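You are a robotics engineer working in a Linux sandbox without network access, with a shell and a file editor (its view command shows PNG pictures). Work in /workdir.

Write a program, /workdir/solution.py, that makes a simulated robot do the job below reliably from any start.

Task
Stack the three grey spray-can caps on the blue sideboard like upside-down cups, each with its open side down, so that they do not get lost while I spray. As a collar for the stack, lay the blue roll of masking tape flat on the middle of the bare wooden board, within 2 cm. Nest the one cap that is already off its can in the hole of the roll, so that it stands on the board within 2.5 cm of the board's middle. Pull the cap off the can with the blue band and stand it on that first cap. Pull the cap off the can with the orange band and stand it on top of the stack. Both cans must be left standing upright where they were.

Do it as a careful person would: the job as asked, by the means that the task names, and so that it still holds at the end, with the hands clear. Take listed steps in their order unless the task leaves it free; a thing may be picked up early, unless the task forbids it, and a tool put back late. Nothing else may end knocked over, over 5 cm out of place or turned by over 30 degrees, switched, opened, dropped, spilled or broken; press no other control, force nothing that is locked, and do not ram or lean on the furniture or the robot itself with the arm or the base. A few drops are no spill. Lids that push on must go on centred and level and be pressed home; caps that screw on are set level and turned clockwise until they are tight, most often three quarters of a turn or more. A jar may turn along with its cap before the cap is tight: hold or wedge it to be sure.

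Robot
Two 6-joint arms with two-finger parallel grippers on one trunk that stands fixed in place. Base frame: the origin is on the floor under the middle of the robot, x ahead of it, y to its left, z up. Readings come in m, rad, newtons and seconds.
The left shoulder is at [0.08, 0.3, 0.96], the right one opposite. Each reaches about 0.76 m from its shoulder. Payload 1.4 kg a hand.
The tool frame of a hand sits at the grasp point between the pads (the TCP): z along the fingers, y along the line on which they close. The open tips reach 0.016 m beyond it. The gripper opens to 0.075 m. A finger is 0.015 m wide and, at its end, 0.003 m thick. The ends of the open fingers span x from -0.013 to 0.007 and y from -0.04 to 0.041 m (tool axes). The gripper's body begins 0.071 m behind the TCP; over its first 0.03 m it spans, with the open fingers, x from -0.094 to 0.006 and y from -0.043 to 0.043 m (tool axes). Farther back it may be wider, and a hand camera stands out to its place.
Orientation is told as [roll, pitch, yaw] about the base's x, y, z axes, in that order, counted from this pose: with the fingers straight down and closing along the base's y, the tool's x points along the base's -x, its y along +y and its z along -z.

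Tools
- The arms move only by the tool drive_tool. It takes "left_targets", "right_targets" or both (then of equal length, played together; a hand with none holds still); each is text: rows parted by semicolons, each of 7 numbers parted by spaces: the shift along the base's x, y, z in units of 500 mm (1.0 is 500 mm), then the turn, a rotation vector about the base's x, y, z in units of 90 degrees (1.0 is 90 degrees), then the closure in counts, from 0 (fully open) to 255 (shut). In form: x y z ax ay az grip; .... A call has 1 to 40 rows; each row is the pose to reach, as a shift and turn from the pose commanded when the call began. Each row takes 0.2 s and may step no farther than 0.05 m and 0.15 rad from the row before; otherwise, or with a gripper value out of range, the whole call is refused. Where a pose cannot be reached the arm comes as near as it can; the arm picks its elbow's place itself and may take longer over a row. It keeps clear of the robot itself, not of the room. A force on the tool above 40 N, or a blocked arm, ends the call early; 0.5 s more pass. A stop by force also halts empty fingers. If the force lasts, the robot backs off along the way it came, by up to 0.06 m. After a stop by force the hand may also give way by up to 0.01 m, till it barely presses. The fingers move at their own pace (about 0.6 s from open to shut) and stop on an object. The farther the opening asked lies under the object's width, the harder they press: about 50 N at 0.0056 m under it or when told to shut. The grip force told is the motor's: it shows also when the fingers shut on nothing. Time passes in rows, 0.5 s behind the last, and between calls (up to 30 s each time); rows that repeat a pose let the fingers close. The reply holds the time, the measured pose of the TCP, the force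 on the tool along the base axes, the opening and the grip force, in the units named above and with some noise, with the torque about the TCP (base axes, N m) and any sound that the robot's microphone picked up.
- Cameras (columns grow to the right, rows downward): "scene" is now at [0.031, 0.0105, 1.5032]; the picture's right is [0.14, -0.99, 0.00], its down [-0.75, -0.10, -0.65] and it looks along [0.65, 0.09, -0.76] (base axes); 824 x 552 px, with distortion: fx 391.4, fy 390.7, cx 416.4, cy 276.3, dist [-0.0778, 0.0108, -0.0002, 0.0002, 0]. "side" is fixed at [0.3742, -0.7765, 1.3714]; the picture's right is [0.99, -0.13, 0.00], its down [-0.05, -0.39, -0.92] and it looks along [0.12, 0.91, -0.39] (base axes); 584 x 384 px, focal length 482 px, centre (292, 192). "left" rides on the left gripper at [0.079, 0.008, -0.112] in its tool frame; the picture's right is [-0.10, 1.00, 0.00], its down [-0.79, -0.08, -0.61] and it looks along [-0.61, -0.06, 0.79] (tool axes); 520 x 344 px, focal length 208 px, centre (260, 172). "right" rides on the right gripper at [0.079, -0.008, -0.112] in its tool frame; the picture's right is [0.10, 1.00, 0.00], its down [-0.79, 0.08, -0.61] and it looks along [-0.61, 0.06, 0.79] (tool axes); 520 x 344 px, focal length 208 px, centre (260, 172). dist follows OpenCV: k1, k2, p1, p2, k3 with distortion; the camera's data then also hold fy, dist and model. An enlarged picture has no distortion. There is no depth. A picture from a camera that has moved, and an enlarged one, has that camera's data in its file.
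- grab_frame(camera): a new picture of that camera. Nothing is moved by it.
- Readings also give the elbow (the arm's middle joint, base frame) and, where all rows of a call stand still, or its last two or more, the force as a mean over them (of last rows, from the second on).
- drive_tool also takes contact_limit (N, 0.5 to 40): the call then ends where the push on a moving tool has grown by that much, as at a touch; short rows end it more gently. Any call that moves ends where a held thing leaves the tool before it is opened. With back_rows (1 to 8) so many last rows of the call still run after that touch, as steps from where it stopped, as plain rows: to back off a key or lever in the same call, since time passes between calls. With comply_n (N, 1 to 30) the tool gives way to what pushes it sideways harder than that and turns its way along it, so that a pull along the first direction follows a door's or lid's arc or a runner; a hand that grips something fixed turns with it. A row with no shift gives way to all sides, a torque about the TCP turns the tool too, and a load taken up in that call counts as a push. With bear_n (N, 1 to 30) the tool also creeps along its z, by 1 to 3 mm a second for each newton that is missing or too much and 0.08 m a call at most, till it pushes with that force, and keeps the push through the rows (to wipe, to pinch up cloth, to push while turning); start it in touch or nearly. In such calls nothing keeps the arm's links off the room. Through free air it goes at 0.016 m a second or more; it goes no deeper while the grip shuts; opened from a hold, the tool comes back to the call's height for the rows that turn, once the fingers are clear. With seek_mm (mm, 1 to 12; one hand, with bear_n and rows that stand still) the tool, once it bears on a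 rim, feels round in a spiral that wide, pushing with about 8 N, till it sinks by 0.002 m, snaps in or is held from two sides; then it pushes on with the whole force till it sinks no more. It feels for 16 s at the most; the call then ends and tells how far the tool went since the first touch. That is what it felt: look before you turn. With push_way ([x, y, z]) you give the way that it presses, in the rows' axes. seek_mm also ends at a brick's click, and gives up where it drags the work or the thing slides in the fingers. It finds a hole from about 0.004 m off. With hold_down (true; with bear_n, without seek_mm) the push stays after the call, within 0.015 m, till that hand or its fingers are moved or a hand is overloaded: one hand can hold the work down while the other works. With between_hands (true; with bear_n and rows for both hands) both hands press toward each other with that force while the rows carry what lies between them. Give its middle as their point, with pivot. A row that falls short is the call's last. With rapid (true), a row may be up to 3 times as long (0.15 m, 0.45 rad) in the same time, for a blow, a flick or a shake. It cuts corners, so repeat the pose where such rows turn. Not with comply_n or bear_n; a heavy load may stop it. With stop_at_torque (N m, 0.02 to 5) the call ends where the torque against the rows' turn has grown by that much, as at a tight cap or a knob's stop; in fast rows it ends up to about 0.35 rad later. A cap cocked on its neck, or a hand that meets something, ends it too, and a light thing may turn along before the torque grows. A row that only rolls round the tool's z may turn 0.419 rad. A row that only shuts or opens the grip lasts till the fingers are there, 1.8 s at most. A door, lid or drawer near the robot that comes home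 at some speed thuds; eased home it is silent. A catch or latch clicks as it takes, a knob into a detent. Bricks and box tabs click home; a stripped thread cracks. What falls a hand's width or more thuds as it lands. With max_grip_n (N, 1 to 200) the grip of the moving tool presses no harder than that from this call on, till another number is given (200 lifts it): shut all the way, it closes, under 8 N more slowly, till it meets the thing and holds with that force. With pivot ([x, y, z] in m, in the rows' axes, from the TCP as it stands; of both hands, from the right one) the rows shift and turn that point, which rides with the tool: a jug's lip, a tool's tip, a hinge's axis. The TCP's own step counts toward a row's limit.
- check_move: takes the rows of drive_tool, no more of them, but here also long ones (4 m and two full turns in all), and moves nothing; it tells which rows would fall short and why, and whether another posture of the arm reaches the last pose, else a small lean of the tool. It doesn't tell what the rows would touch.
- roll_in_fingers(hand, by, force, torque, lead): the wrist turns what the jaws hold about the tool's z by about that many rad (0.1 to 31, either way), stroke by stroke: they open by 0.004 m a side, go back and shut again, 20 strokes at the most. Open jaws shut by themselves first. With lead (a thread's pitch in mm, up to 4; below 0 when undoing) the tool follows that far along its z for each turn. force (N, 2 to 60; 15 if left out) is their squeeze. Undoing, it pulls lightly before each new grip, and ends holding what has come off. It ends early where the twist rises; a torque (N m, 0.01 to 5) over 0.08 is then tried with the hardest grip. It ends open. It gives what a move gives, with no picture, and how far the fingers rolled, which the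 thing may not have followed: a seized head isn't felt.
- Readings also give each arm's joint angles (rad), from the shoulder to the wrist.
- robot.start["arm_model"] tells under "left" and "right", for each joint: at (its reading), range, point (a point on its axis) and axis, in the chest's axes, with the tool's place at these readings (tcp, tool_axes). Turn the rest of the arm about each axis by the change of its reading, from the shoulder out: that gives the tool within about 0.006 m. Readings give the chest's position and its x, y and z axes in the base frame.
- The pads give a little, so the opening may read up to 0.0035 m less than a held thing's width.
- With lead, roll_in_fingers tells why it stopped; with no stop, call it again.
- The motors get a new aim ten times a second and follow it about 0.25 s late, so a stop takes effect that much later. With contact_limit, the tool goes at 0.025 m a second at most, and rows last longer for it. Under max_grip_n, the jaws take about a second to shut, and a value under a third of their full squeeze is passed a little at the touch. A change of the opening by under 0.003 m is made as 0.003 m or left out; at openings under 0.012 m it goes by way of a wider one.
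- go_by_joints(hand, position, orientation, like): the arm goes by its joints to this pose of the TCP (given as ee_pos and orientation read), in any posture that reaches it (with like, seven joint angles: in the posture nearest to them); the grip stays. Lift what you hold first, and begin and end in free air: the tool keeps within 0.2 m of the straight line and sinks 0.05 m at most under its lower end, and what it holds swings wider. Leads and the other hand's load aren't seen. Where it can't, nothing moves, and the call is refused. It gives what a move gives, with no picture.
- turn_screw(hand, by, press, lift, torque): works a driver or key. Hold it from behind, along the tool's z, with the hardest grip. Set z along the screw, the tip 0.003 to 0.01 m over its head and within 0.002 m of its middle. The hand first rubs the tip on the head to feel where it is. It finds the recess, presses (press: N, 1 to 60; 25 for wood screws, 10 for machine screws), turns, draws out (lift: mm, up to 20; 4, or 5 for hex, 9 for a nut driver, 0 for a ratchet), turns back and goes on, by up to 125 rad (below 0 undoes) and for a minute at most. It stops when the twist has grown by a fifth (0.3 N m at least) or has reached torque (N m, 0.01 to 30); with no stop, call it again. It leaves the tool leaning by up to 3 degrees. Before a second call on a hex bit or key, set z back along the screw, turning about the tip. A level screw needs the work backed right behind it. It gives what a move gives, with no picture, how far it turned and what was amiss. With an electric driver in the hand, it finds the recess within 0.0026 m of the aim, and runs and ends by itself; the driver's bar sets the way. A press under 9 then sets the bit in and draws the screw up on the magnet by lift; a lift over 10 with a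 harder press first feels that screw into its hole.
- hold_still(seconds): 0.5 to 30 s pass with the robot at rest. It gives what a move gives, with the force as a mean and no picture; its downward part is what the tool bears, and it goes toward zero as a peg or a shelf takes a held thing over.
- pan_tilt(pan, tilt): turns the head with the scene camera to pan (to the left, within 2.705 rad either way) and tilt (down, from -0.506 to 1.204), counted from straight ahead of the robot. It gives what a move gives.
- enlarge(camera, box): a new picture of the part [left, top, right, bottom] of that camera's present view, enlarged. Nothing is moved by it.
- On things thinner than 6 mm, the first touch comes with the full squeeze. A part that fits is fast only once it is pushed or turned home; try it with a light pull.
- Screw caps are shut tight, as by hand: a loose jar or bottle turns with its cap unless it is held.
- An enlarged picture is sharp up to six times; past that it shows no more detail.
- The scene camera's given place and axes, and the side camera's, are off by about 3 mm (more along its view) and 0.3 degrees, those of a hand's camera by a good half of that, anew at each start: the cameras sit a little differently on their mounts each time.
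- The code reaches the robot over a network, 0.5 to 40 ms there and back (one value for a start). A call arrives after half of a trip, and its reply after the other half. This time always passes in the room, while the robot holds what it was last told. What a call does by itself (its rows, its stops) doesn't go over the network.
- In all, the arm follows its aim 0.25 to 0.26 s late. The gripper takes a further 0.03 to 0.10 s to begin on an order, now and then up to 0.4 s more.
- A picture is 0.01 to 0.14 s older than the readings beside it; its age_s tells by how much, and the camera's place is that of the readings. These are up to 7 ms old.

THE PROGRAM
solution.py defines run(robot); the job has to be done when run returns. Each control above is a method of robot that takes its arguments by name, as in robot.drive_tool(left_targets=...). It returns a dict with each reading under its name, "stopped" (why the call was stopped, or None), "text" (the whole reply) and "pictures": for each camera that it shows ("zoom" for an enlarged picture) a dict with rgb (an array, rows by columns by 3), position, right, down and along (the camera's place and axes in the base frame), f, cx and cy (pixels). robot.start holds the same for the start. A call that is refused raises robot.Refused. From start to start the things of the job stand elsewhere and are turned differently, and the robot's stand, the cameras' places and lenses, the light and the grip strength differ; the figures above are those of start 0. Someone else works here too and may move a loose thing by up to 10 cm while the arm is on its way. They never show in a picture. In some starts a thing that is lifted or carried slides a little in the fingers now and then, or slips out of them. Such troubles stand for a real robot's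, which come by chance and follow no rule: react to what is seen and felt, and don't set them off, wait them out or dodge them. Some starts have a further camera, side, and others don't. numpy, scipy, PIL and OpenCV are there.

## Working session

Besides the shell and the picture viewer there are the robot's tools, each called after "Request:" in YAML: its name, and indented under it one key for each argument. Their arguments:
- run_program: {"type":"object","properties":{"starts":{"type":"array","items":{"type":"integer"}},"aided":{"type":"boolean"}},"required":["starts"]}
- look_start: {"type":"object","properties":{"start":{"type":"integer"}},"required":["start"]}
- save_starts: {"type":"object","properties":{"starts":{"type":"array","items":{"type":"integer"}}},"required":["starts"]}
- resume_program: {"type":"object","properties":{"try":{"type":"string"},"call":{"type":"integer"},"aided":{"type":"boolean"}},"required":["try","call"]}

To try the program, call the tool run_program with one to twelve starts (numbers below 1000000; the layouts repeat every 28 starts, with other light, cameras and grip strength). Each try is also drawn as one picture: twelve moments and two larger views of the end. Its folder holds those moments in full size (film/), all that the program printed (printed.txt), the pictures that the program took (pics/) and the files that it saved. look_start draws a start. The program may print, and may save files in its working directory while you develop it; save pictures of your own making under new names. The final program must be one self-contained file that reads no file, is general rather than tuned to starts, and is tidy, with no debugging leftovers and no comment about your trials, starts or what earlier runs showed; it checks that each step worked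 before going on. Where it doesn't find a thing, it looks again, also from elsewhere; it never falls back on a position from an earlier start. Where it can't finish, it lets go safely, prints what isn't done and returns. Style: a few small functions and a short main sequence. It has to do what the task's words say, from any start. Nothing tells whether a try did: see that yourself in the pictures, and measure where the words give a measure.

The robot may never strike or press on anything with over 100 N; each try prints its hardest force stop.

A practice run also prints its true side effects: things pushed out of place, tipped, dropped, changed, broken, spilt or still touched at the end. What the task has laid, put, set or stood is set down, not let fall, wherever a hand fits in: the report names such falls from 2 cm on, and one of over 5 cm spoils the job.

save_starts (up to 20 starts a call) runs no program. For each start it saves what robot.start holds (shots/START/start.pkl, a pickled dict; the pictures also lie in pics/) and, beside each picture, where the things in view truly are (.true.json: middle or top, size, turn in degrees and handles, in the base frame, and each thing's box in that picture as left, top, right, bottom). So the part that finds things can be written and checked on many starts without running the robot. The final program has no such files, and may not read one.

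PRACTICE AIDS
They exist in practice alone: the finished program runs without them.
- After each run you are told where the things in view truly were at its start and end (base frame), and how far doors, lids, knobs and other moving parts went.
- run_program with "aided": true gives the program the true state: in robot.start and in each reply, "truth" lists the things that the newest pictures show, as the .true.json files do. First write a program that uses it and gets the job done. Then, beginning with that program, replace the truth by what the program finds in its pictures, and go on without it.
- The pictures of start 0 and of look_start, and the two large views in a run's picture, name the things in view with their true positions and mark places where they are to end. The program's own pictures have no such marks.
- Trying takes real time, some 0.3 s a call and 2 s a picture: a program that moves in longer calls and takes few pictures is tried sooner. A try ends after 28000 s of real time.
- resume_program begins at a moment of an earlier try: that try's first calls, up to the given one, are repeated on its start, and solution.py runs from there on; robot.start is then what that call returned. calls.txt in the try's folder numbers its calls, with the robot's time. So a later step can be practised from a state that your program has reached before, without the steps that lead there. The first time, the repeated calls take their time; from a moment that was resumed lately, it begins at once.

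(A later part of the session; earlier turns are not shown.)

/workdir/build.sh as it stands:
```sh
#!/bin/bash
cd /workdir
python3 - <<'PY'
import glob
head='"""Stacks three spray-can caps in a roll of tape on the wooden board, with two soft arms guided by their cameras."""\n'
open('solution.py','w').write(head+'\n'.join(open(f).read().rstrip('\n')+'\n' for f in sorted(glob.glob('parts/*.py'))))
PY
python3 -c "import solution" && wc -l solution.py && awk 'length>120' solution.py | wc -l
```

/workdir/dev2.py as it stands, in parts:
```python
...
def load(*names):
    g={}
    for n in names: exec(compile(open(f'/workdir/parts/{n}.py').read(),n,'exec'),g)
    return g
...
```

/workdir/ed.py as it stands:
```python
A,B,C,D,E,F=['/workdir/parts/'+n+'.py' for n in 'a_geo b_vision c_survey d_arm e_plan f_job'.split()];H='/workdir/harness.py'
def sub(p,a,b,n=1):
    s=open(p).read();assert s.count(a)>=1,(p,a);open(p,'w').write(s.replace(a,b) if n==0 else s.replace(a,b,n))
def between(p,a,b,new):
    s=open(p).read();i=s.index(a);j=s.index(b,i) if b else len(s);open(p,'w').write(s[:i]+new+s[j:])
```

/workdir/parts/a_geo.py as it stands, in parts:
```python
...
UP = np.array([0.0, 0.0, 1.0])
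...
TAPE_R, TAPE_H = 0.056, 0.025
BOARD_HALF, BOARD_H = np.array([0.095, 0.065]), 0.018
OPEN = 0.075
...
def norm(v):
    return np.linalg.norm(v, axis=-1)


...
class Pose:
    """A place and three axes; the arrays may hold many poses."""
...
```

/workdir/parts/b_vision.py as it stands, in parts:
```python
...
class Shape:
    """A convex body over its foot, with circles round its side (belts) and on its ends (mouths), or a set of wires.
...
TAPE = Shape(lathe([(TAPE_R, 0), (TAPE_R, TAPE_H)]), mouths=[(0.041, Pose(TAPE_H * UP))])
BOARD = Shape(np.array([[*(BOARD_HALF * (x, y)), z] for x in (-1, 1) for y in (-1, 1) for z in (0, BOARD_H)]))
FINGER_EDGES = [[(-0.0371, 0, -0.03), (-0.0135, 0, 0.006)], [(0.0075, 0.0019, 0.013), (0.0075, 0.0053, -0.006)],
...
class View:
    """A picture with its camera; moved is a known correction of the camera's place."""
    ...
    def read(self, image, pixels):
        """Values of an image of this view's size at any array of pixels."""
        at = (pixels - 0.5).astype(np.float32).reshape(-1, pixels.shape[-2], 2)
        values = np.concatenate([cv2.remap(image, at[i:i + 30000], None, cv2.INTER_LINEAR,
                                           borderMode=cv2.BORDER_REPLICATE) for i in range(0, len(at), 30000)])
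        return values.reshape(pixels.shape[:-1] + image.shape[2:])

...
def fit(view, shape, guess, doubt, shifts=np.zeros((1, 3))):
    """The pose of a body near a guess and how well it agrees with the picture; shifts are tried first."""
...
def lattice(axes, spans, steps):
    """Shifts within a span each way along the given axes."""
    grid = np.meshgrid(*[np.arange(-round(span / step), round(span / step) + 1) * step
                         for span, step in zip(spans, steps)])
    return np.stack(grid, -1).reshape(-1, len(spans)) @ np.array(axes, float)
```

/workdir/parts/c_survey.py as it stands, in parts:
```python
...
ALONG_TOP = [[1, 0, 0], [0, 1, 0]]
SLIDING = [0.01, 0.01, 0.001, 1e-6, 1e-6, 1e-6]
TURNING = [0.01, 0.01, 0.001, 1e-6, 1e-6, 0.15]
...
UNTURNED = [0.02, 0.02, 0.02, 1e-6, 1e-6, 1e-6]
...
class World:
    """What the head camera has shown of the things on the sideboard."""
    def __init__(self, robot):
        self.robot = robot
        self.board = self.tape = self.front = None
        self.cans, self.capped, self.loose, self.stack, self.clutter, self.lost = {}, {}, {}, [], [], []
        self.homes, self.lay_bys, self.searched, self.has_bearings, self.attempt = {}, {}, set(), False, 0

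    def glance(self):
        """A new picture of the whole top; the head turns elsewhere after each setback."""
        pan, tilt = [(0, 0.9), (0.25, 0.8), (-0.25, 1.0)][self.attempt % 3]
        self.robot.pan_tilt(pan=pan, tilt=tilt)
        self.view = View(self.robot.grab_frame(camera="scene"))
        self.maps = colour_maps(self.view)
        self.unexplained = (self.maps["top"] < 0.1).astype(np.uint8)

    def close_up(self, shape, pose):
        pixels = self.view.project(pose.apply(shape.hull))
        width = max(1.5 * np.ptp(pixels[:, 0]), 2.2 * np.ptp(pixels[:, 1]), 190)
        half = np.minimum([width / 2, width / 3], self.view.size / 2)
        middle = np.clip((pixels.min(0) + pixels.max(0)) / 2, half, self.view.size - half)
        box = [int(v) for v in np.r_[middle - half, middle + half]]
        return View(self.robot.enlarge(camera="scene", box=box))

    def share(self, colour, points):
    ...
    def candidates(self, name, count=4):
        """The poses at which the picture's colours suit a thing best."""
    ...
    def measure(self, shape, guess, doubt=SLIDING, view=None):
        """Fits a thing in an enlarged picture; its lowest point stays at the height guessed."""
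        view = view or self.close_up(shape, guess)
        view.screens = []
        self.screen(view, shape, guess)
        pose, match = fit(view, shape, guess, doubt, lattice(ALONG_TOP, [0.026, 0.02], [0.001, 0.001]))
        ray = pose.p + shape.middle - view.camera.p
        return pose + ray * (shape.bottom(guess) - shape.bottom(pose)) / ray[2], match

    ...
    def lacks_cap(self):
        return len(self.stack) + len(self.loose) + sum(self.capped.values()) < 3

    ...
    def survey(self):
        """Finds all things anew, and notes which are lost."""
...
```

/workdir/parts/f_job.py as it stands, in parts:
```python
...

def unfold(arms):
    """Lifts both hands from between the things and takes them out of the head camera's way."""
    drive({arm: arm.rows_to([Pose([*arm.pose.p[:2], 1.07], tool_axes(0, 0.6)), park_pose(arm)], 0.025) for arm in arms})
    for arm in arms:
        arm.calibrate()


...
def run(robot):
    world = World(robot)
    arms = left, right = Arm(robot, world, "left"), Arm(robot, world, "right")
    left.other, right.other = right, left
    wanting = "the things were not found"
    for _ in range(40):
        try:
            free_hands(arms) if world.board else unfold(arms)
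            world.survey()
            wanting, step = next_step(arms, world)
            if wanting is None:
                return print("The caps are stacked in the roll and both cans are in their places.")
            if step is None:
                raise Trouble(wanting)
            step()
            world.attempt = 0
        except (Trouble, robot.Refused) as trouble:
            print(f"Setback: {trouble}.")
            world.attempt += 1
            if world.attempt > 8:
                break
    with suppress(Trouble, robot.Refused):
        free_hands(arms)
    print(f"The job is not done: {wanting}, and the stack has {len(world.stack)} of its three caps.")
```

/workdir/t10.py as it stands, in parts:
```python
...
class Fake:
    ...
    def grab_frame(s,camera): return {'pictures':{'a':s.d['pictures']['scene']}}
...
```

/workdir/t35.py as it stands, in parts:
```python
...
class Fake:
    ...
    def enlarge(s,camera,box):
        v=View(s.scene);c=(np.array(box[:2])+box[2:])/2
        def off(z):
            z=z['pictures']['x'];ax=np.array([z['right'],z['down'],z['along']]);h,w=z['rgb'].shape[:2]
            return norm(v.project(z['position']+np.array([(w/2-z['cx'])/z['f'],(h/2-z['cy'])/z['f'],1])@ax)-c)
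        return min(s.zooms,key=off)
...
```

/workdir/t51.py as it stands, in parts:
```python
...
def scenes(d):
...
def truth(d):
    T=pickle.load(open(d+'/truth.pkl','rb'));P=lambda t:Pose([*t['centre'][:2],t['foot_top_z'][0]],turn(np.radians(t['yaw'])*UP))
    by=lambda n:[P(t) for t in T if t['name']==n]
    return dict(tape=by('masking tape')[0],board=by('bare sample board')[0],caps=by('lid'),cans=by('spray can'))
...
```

```bash
cd /workdir && cat > t52.py <<'E'
from t51 import *
def job(d):
    T=truth(d);r=scenes(d)[0];w=World(r);w.glance();out=[d[9:].ljust(9)]
    size=[t['size'] for t in pickle.load(open(d+'/truth.pkl','rb')) if 'board' in t['name'] and 'bare' in t['name']]
    L=lattice(ALONG_TOP,[.026,.02],[.001,.001])
    t=Pose(T['tape'].p);seen,q=fit(w.close_up(TAPE,t),TAPE,t,UNTURNED,L);e=seen.p-t.p
    b=T['board'];v=w.close_up(BOARD,b);res=[]
    for dx,dy,dz in product([0,.0005,.001,.0015],[0,.0005,.001,.0015],[0,.001,.002]):
        S=Shape(np.array([[*((BOARD_HALF-[dx,dy]) * (x, y)), z] for x in (-1, 1) for y in (-1, 1) for z in (dz, BOARD_H)]))
        f=fit(v,S,b+e,[.01,.01,1e-6,1e-6,1e-6,.05],lattice(ALONG_TOP,[.005,.005],[.001,.001]))
        res.append((round(f[1],2),dx,dy,dz))
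    return d,size,res
if __name__=='__main__':
    with Pool(2) as p: R=p.map(job,sorted(glob.glob('runs/068_*')))
    for d,s,res in R: print(d,s,res[0],sorted(res)[::-1][:3])
    M=np.array([[r[0] for r in res] for _,_,res in R])
    for i in np.argsort(-M.mean(0))[:8]: print(R[0][2][i][1:],M[:,i].mean().round(3),M[:,i].min())
E
python3 t52.py; python3 - <<'E'
import cv2,numpy as np
ims=[cv2.imread('/tmp/b_%s.jpg'%s)[100:460,160:660] for s in(16,21,14,617)]
cv2.imwrite('/tmp/m.png',cv2.resize(np.vstack([np.hstack(ims[:2]),np.hstack(ims[2:])]),None,fx=1.6,fy=1.6,interpolation=cv2.INTER_CUBIC))
E
```

```text
runs/068_start12 [[0.19, 0.13, 0.018]] (np.float64(0.77), 0, 0, 0) [(np.float64(1.0), 0.001, 0.0005, 0.001), (np.float64(1.0), 0.001, 0.0005, 0), (np.float64(1.0), 0.0005, 0.0005, 0.001)]
runs/068_start14 [[0.19, 0.13, 0.018]] (np.float64(0.62), 0, 0, 0) [(np.float64(0.97), 0.0005, 0.001, 0.001), (np.float64(0.97), 0.0005, 0.001, 0), (np.float64(0.97), 0.0005, 0.0005, 0.002)]
runs/068_start148 [[0.19, 0.13, 0.018]] (np.float64(0.52), 0, 0, 0) [(np.float64(1.0), 0.0005, 0.0005, 0.002), (np.float64(1.0), 0.0005, 0.0005, 0.001), (np.float64(0.97), 0.001, 0.001, 0)]
runs/068_start15 [[0.19, 0.13, 0.018]] (np.float64(0.52), 0, 0, 0) [(np.float64(1.0), 0.0005, 0.0015, 0), (np.float64(1.0), 0.0005, 0.001, 0), (np.float64(1.0), 0.0005, 0.0005, 0.002)]
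runs/068_start154 [[0.19, 0.13, 0.018]] (np.float64(0.64), 0, 0, 0) [(np.float64(0.95), 0, 0.001, 0), (np.float64(0.95), 0, 0.0005, 0.001), (np.float64(0.95), 0, 0.0005, 0)]
runs/068_start16 [[0.19, 0.13, 0.018]] (np.float64(0.63), 0, 0, 0) [(np.float64(1.0), 0.0005, 0.001, 0), (np.float64(1.0), 0.0005, 0.0005, 0.002), (np.float64(1.0), 0.0005, 0.0005, 0.001)]
runs/068_start21 [[0.19, 0.13, 0.018]] (np.float64(0.53), 0, 0, 0) [(np.float64(1.0), 0.0005, 0.001, 0), (np.float64(1.0), 0.0005, 0.0005, 0.002), (np.float64(1.0), 0.0005, 0.0005, 0.001)]
runs/068_start229 [[0.19, 0.13, 0.018]] (np.float64(0.51), 0, 0, 0) [(np.float64(0.96), 0.0005, 0.0015, 0), (np.float64(0.96), 0.0005, 0.001, 0), (np.float64(0.95), 0.0005, 0.001, 0.001)]
runs/068_start586 [[0.19, 0.13, 0.018]] (np.float64(0.53), 0, 0, 0) [(np.float64(1.0), 0.0005, 0.0005, 0.001), (np.float64(1.0), 0.0005, 0.0005, 0), (np.float64(1.0), 0, 0.0005, 0.001)]
runs/068_start617 [[0.19, 0.13, 0.018]] (np.float64(0.63), 0, 0, 0) [(np.float64(0.99), 0.0005, 0.001, 0.001), (np.float64(0.99), 0.0005, 0.0005, 0.001), (np.float64(0.98), 0.0005, 0.0005, 0.002)]
runs/068_start628 [[0.19, 0.13, 0.018]] (np.float64(0.98), 0, 0, 0) [(np.float64(1.0), 0, 0, 0.002), (np.float64(0.99), 0.0005, 0, 0), (np.float64(0.99), 0, 0.0005, 0.002)]
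runs/068_start8 [[0.19, 0.13, 0.018]] (np.float64(0.54), 0, 0, 0) [(np.float64(1.0), 0.0005, 0.0005, 0.001), (np.float64(1.0), 0.0005, 0.0005, 0), (np.float64(1.0), 0.0005, 0, 0.001)]
(0.0005, 0.0005, 0.001) 0.978 0.87
(0, 0, 0.002) 0.938 0.84
(0.0005, 0, 0.002) 0.927 0.78
(0, 0.0005, 0.001) 0.903 0.79
(0.0005, 0.001, 0) 0.903 0.65
(0, 0.0005, 0.002) 0.898 0.7
(0.0005, 0.0005, 0.002) 0.894 0.53
(0.0005, 0.0005, 0) 0.855 0.67
```

View /tmp/m.png

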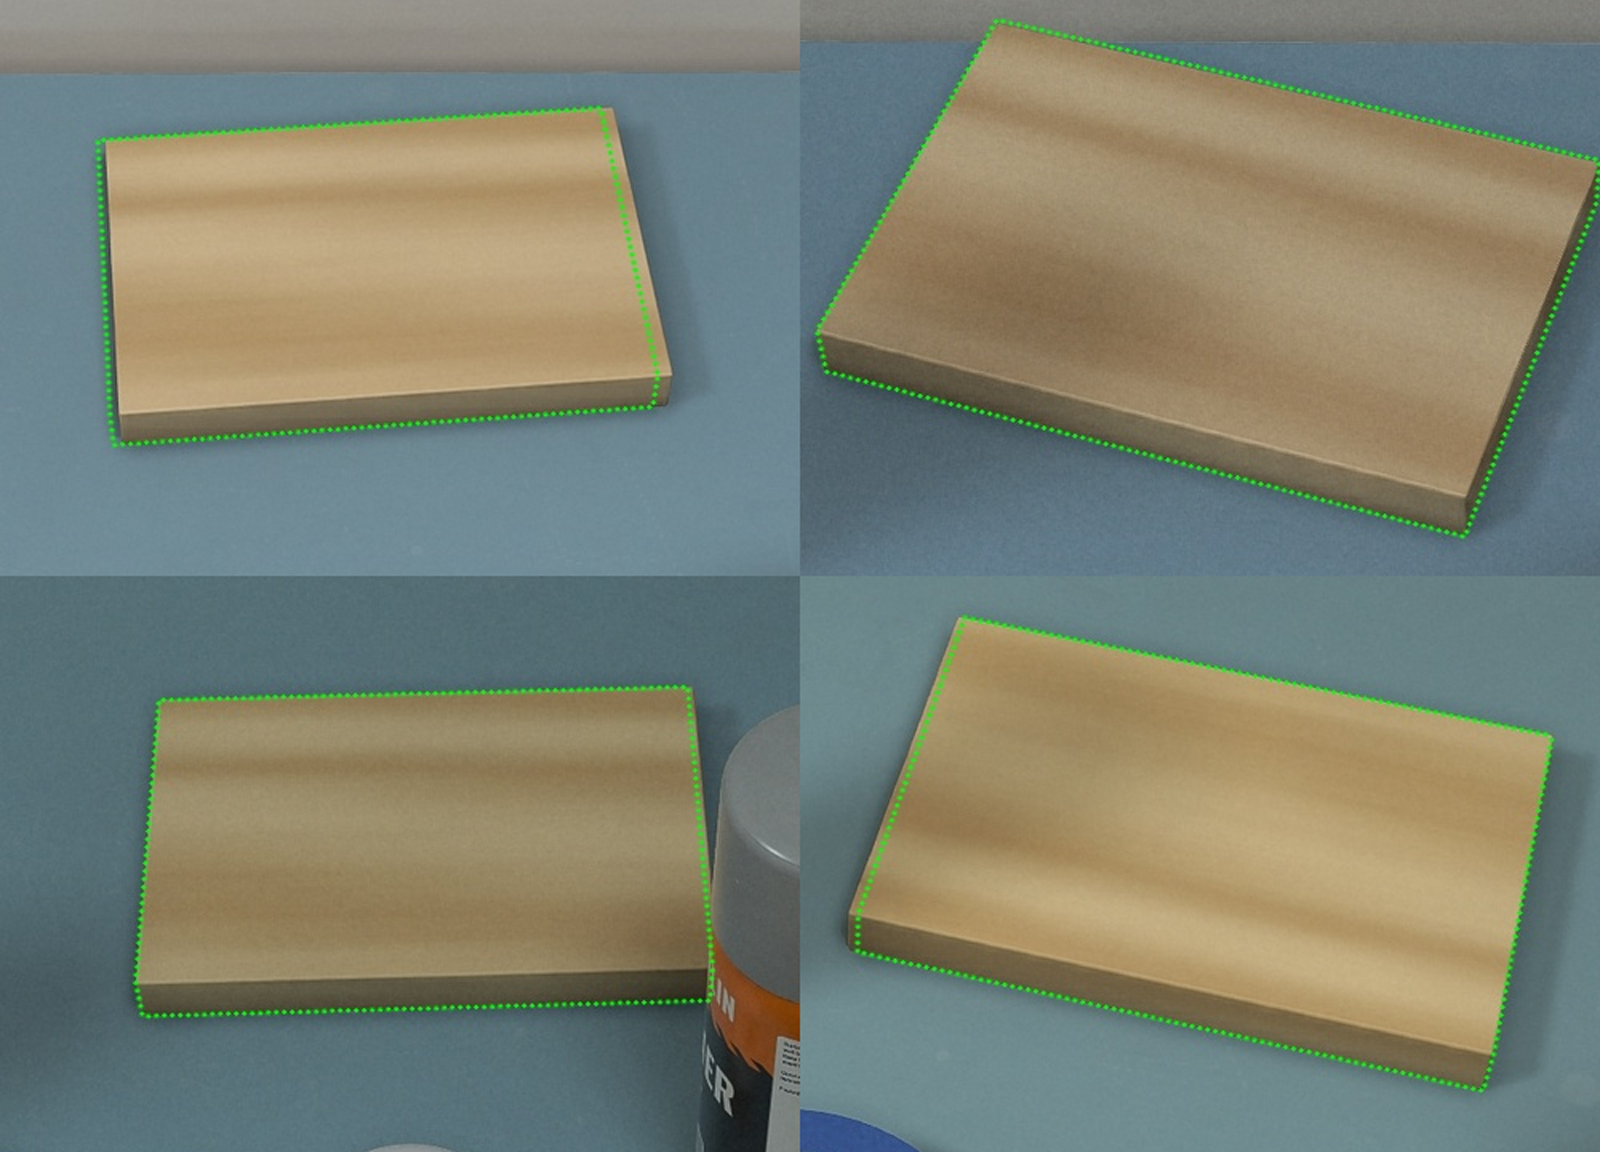

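```bash
cd /workdir && cat > t53.py <<'E'
from t51 import *
def box(dx,z0,z1): return np.array([[*((BOARD_HALF-dx) * (x, y)), z] for x in (-1, 1) for y in (-1, 1) for z in (z0, z1)])
V={'shrunk':box(.0005,.001,BOARD_H),'sym':box(.0005,.0005,BOARD_H-.0005),'sym4':box(.0004,.0004,BOARD_H-.0004),'sym6':box(.0006,.0006,BOARD_H-.0006)}
for c in(.001,.0012,.0015): V['bevel%.4f'%c]=np.vstack([box(0,c,BOARD_H-c),box(c,0,BOARD_H)])
def job(d):
    T=truth(d);out=[]
    for r in scenes(d):
        w=World(r);w.glance()
        L=lattice(ALONG_TOP,[.026,.02],[.001,.001])
        t=Pose(T['tape'].p);seen,q=fit(w.close_up(TAPE,t),TAPE,t,UNTURNED,L);e=seen.p-t.p
        b=T['board'];v=w.close_up(BOARD,b);res=[]
        for k,h in V.items():
            f=fit(v,Shape(h),b+e,TURNING,L)
            res.append((f[1],*((f[0].p-b.p-e)*1e3)))
        out.append(res)
    return out
if __name__=='__main__':
    with Pool(2) as p: R=np.array(sum(p.map(job,sorted(glob.glob('runs/068_*'))),[]))
    for i,k in enumerate(V): print(k.ljust(12),'q mean %.3f min %.2f'%(R[:,i,0].mean(),R[:,i,0].min()),np.sort(R[:,i,0])[:5].round(2),'bias',R[:,i,1:].mean(0).round(1),'sd',R[:,i,1:].std(0).round(1))
E
python3 t53.py
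```

```text
shrunk       q mean 0.979 min 0.89 [0.89 0.91 0.91 0.93 0.94] bias [-1.3  0.1  0.4] sd [0.7 0.7 1.3]
sym          q mean 0.978 min 0.89 [0.89 0.91 0.91 0.91 0.93] bias [-1.3  0.1  0.8] sd [0.7 0.7 1.3]
sym4         q mean 0.975 min 0.85 [0.85 0.88 0.88 0.88 0.93] bias [-0.3  0.1 -0.3] sd [0.7 0.7 1.3]
sym6         q mean 0.980 min 0.89 [0.89 0.9  0.93 0.94 0.95] bias [-2.4  0.1  2. ] sd [0.7 0.8 1.3]
bevel0.0010  q mean 0.975 min 0.88 [0.88 0.88 0.89 0.93 0.95] bias [ 0.2 -0.  -0.8] sd [0.6 0.7 1.1]
bevel0.0012  q mean 0.961 min 0.76 [0.76 0.86 0.88 0.88 0.93] bias [-0.5 -0.  -0. ] sd [0.6 0.7 1.1]
bevel0.0015  q mean 0.943 min 0.75 [0.75 0.78 0.8  0.81 0.91] bias [-1.6 -0.1  1.2] sd [1.  0.8 1.3]
```

```bash
cd /workdir && python3 - <<'E'
from ed import *
sub(A,"BOARD_HALF, BOARD_H = np.array([0.095, 0.065]), 0.018","BOARD_HALF, BOARD_H, BEVEL = np.array([0.095, 0.065]), 0.018, 0.0005")
sub(B,"BOARD = Shape(np.array([[*(BOARD_HALF * (x, y)), z] for x in (-1, 1) for y in (-1, 1) for z in (0, BOARD_H)]))",
"BOARD = Shape(np.array(list(product(*np.outer(BOARD_HALF - BEVEL, (-1, 1)), (BEVEL, BOARD_H - BEVEL)))))")
sub(C,"SLIDING = [","NEARBY = lattice(ALONG_TOP, [0.026, 0.02], [0.001, 0.001])\nSLIDING = [")
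sub(C,"fit(view, shape, guess, doubt, lattice(ALONG_TOP, [0.026, 0.02], [0.001, 0.001]))","fit(view, shape, guess, doubt, NEARBY)")
sub(C,"        self.robot = robot\n","        self.robot, self.mount = robot, Pose()\n")
sub(C,'View(self.robot.grab_frame(camera="scene"))','View(self.robot.grab_frame(camera="scene"), self.mount)')
sub(C,'View(self.robot.enlarge(camera="scene", box=box))\n','''View(self.robot.enlarge(camera="scene", box=box), self.mount)

    def calibrate(self):
        """Finds from the roll's size in the picture how far the head's camera is off in height."""
        self.glance()
        for guess in self.candidates("tape", 1):
            seen, match = fit(self.close_up(TAPE, guess), TAPE, guess, UNTURNED, NEARBY)
            if match > 0.9:
                self.mount += (guess.p - seen.p)[2] * UP
''')
sub(F,'''def unfold(arms):
    """Lifts both hands from between the things and takes them out of the head camera's way."""''','''def unfold(arms, world):
    """Lifts both hands from between the things, out of the head camera's way, and checks the cameras' mounts."""''')
sub(F,'''    for arm in arms:
        arm.calibrate()
''','''    for bearer in (*arms, world):
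        bearer.calibrate()
''')
sub(F,"else unfold(arms)","else unfold(arms, world)")
E
grep -n "unfold" stub_*.py | cut -c1-100
cat > t54.py <<'E'
import sys,copy
from t51 import scenes,truth,np,glob,Pool
def loadv(dirn):
    g={}
    for f in sorted(glob.glob(dirn+'/*.py')): exec(compile(open(f).read(),f,'exec'),g)
    return g
G={'old':loadv('parts_v10'),'new':loadv('parts')}
def spoil(r,R,t):
    r=copy.deepcopy(r)
    for z in [r.scene]+r.zooms:
        p=z['pictures']['x'];p['position']=np.array(p['position'])+t
        for k in('right','down','along'):p[k]=R@np.array(p[k])
    return r
def job(d):
    T=truth(d);S=scenes(d);out=[];rng=np.random.default_rng(int(d.split('start')[1]))
    for k in range(6):
        s=0 if k<3 else 1
        R=G['new']['turn'](s*rng.normal(size=3)*np.radians(.3));t=s*rng.normal(size=3)*.004
        r=spoil(S[k%3],R,t);row=[d[14:],k]
        for n,g in G.items():
            w=g['World'](r)
            if n=='new':w.calibrate()
            qs=[];f0=g['fit']
            def fit(v,sh,*a):
                p,q=f0(v,sh,*a);qs.append((sh,q));return p,q
            g['fit']=fit;w.survey();g['fit']=f0
            ok=not w.lost and not w.lacks_cap() and all(w.capped.values())
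            qb=max([q for s_,q in qs if s_ is g['BOARD']]);qc=min([q for s_,q in qs if s_ is g['CAP']][:3])
            if ok:
                E=[w.board.p-T['board'].p,w.tape.p-T['tape'].p]+[min((c.p-x.p for x in T['cans']),key=np.linalg.norm) for c in w.cans.values()]+[min((c.p-x.p for x in T['caps']),key=np.linalg.norm) for c in w.loose]
                E=np.array(E)[:,:2]*1e3;row.append((ok,qb,qc,np.linalg.norm(E,axis=1).max(),np.linalg.norm(E-E.mean(0),axis=1).max(),w.mount.p[2]*1e3 if n=='new' else 0))
            else: row.append((ok,qb,qc,np.nan,np.nan,0))
        out.append(row)
    return out
if __name__=='__main__':
    with Pool(2) as p: R=sum(p.map(job,sorted(glob.glob('runs/068_*'))),[])
    for i,n in enumerate(G):
        for nm,sel in(('as is',lambda k:k<3),('worse',lambda k:k>=3)):
            M=np.array([r[2+i] for r in R if sel(r[1])],float)
            print(n,nm,'ok %d/%d'%(M[:,0].sum(),len(M)),'qb',np.sort(M[:,1])[:4].round(2),'qc',np.sort(M[:,2])[:4].round(2),'abs mean %.1f max %.1f'%(np.nanmean(M[:,3]),np.nanmax(M[:,3])),'rel mean %.1f max %.1f'%(np.nanmean(M[:,4]),np.nanmax(M[:,4])))
    print([(r[0],round(r[3][5],1)) for r in R if r[1]==0])
E
time python3 t54.py
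```

```text
stub_cal.py:9:    unfold(arms);world.survey()
stub_data.py:11:    g['unfold'](arms);world.survey();g['take_bearings'](arms,world)
stub_hide.py:10:    g['unfold'](arms);world.survey();g['take_bearings'](arms,world)
stub_survey.py:8:    g['unfold'](arms)
stub_tip.py:9:    g['unfold'](arms);world.survey();g['take_bearings'](arms,world)
stub_toss.py:11:    g['unfold'](arms);world.survey();g['take_bearings'](arms,world)
old as is ok 34/36 qb [0.54 0.64 0.65 0.65] qc [0.54 0.55 0.62 0.69] abs mean 5.8 max 14.6 rel mean 2.2 max 4.4
old worse ok 26/36 qb [0.52 0.55 0.63 0.63] qc [0.39 0.44 0.44 0.46] abs mean 11.0 max 18.9 rel mean 3.4 max 6.4
new as is ok 36/36 qb [0.89 0.9  0.91 0.93] qc [0.88 0.9  0.9  0.9 ] abs mean 4.4 max 8.3 rel mean 1.2 max 2.0
new worse ok 36/36 qb [0.77 0.8  0.84 0.86] qc [0.83 0.85 0.88 0.9 ] abs mean 8.7 max 15.9 rel mean 2.2 max 4.7
[('12', np.float64(6.2)), ('14', np.float64(-0.6)), ('148', np.float64(6.5)), ('15', np.float64(2.0)), ('154', np.float64(4.2)), ('16', np.float64(7.8)), ('21', np.float64(1.1)), ('229', np.float64(-1.7)), ('586', np.float64(3.5)), ('617', np.float64(9.3)), ('628', np.float64(0.6)), ('8', np.float64(-4.7))]
real	7m3.177s
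user	12m14.319s
sys	0m19.188s
```

```bash
cd /workdir && sed -i "s/g\['unfold'\](arms)/g['unfold'](arms,world)/; s/unfold(arms);/unfold(arms,world);/" stub_*.py && ./build.sh && rm -rf parts_v11 && cp -r parts parts_v11 && diff good_067.py solution.py
```

```text
1558 solution.py
0
15c15
< BOARD_HALF, BOARD_H = np.array([0.095, 0.065]), 0.018
---
> BOARD_HALF, BOARD_H, BEVEL = np.array([0.095, 0.065]), 0.018, 0.0005
150c150
< BOARD = Shape(np.array([[*(BOARD_HALF * (x, y)), z] for x in (-1, 1) for y in (-1, 1) for z in (0, BOARD_H)]))
---
> BOARD = Shape(np.array(list(product(*np.outer(BOARD_HALF - BEVEL, (-1, 1)), (BEVEL, BOARD_H - BEVEL)))))
347a348
> NEARBY = lattice(ALONG_TOP, [0.026, 0.02], [0.001, 0.001])
410c411
<         self.robot = robot
---
>         self.robot, self.mount = robot, Pose()
419c420
<         self.view = View(self.robot.grab_frame(camera="scene"))
---
>         self.view = View(self.robot.grab_frame(camera="scene"), self.mount)
429c430,438
<         return View(self.robot.enlarge(camera="scene", box=box))
---
>         return View(self.robot.enlarge(camera="scene", box=box), self.mount)
> 
>     def calibrate(self):
>         """Finds from the roll's size in the picture how far the head's camera is off in height."""
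>         self.glance()
>         for guess in self.candidates("tape", 1):
>             seen, match = fit(self.close_up(TAPE, guess), TAPE, guess, UNTURNED, NEARBY)
>             if match > 0.9:
>                 self.mount += (guess.p - seen.p)[2] * UP
486c495
<         pose, match = fit(view, shape, guess, doubt, lattice(ALONG_TOP, [0.026, 0.02], [0.001, 0.001]))
---
>         pose, match = fit(view, shape, guess, doubt, NEARBY)
1054,1055c1063,1064
< def unfold(arms):
<     """Lifts both hands from between the things and takes them out of the head camera's way."""
---
> def unfold(arms, world):
>     """Lifts both hands from between the things, out of the head camera's way, and checks the cameras' mounts."""
1057,1058c1066,1067
<     for arm in arms:
<         arm.calibrate()
---
>     for bearer in (*arms, world):
>         bearer.calibrate()
1533c1542
<             free_hands(arms) if world.board else unfold(arms)
---
>             free_hands(arms) if world.board else unfold(arms, world)
```

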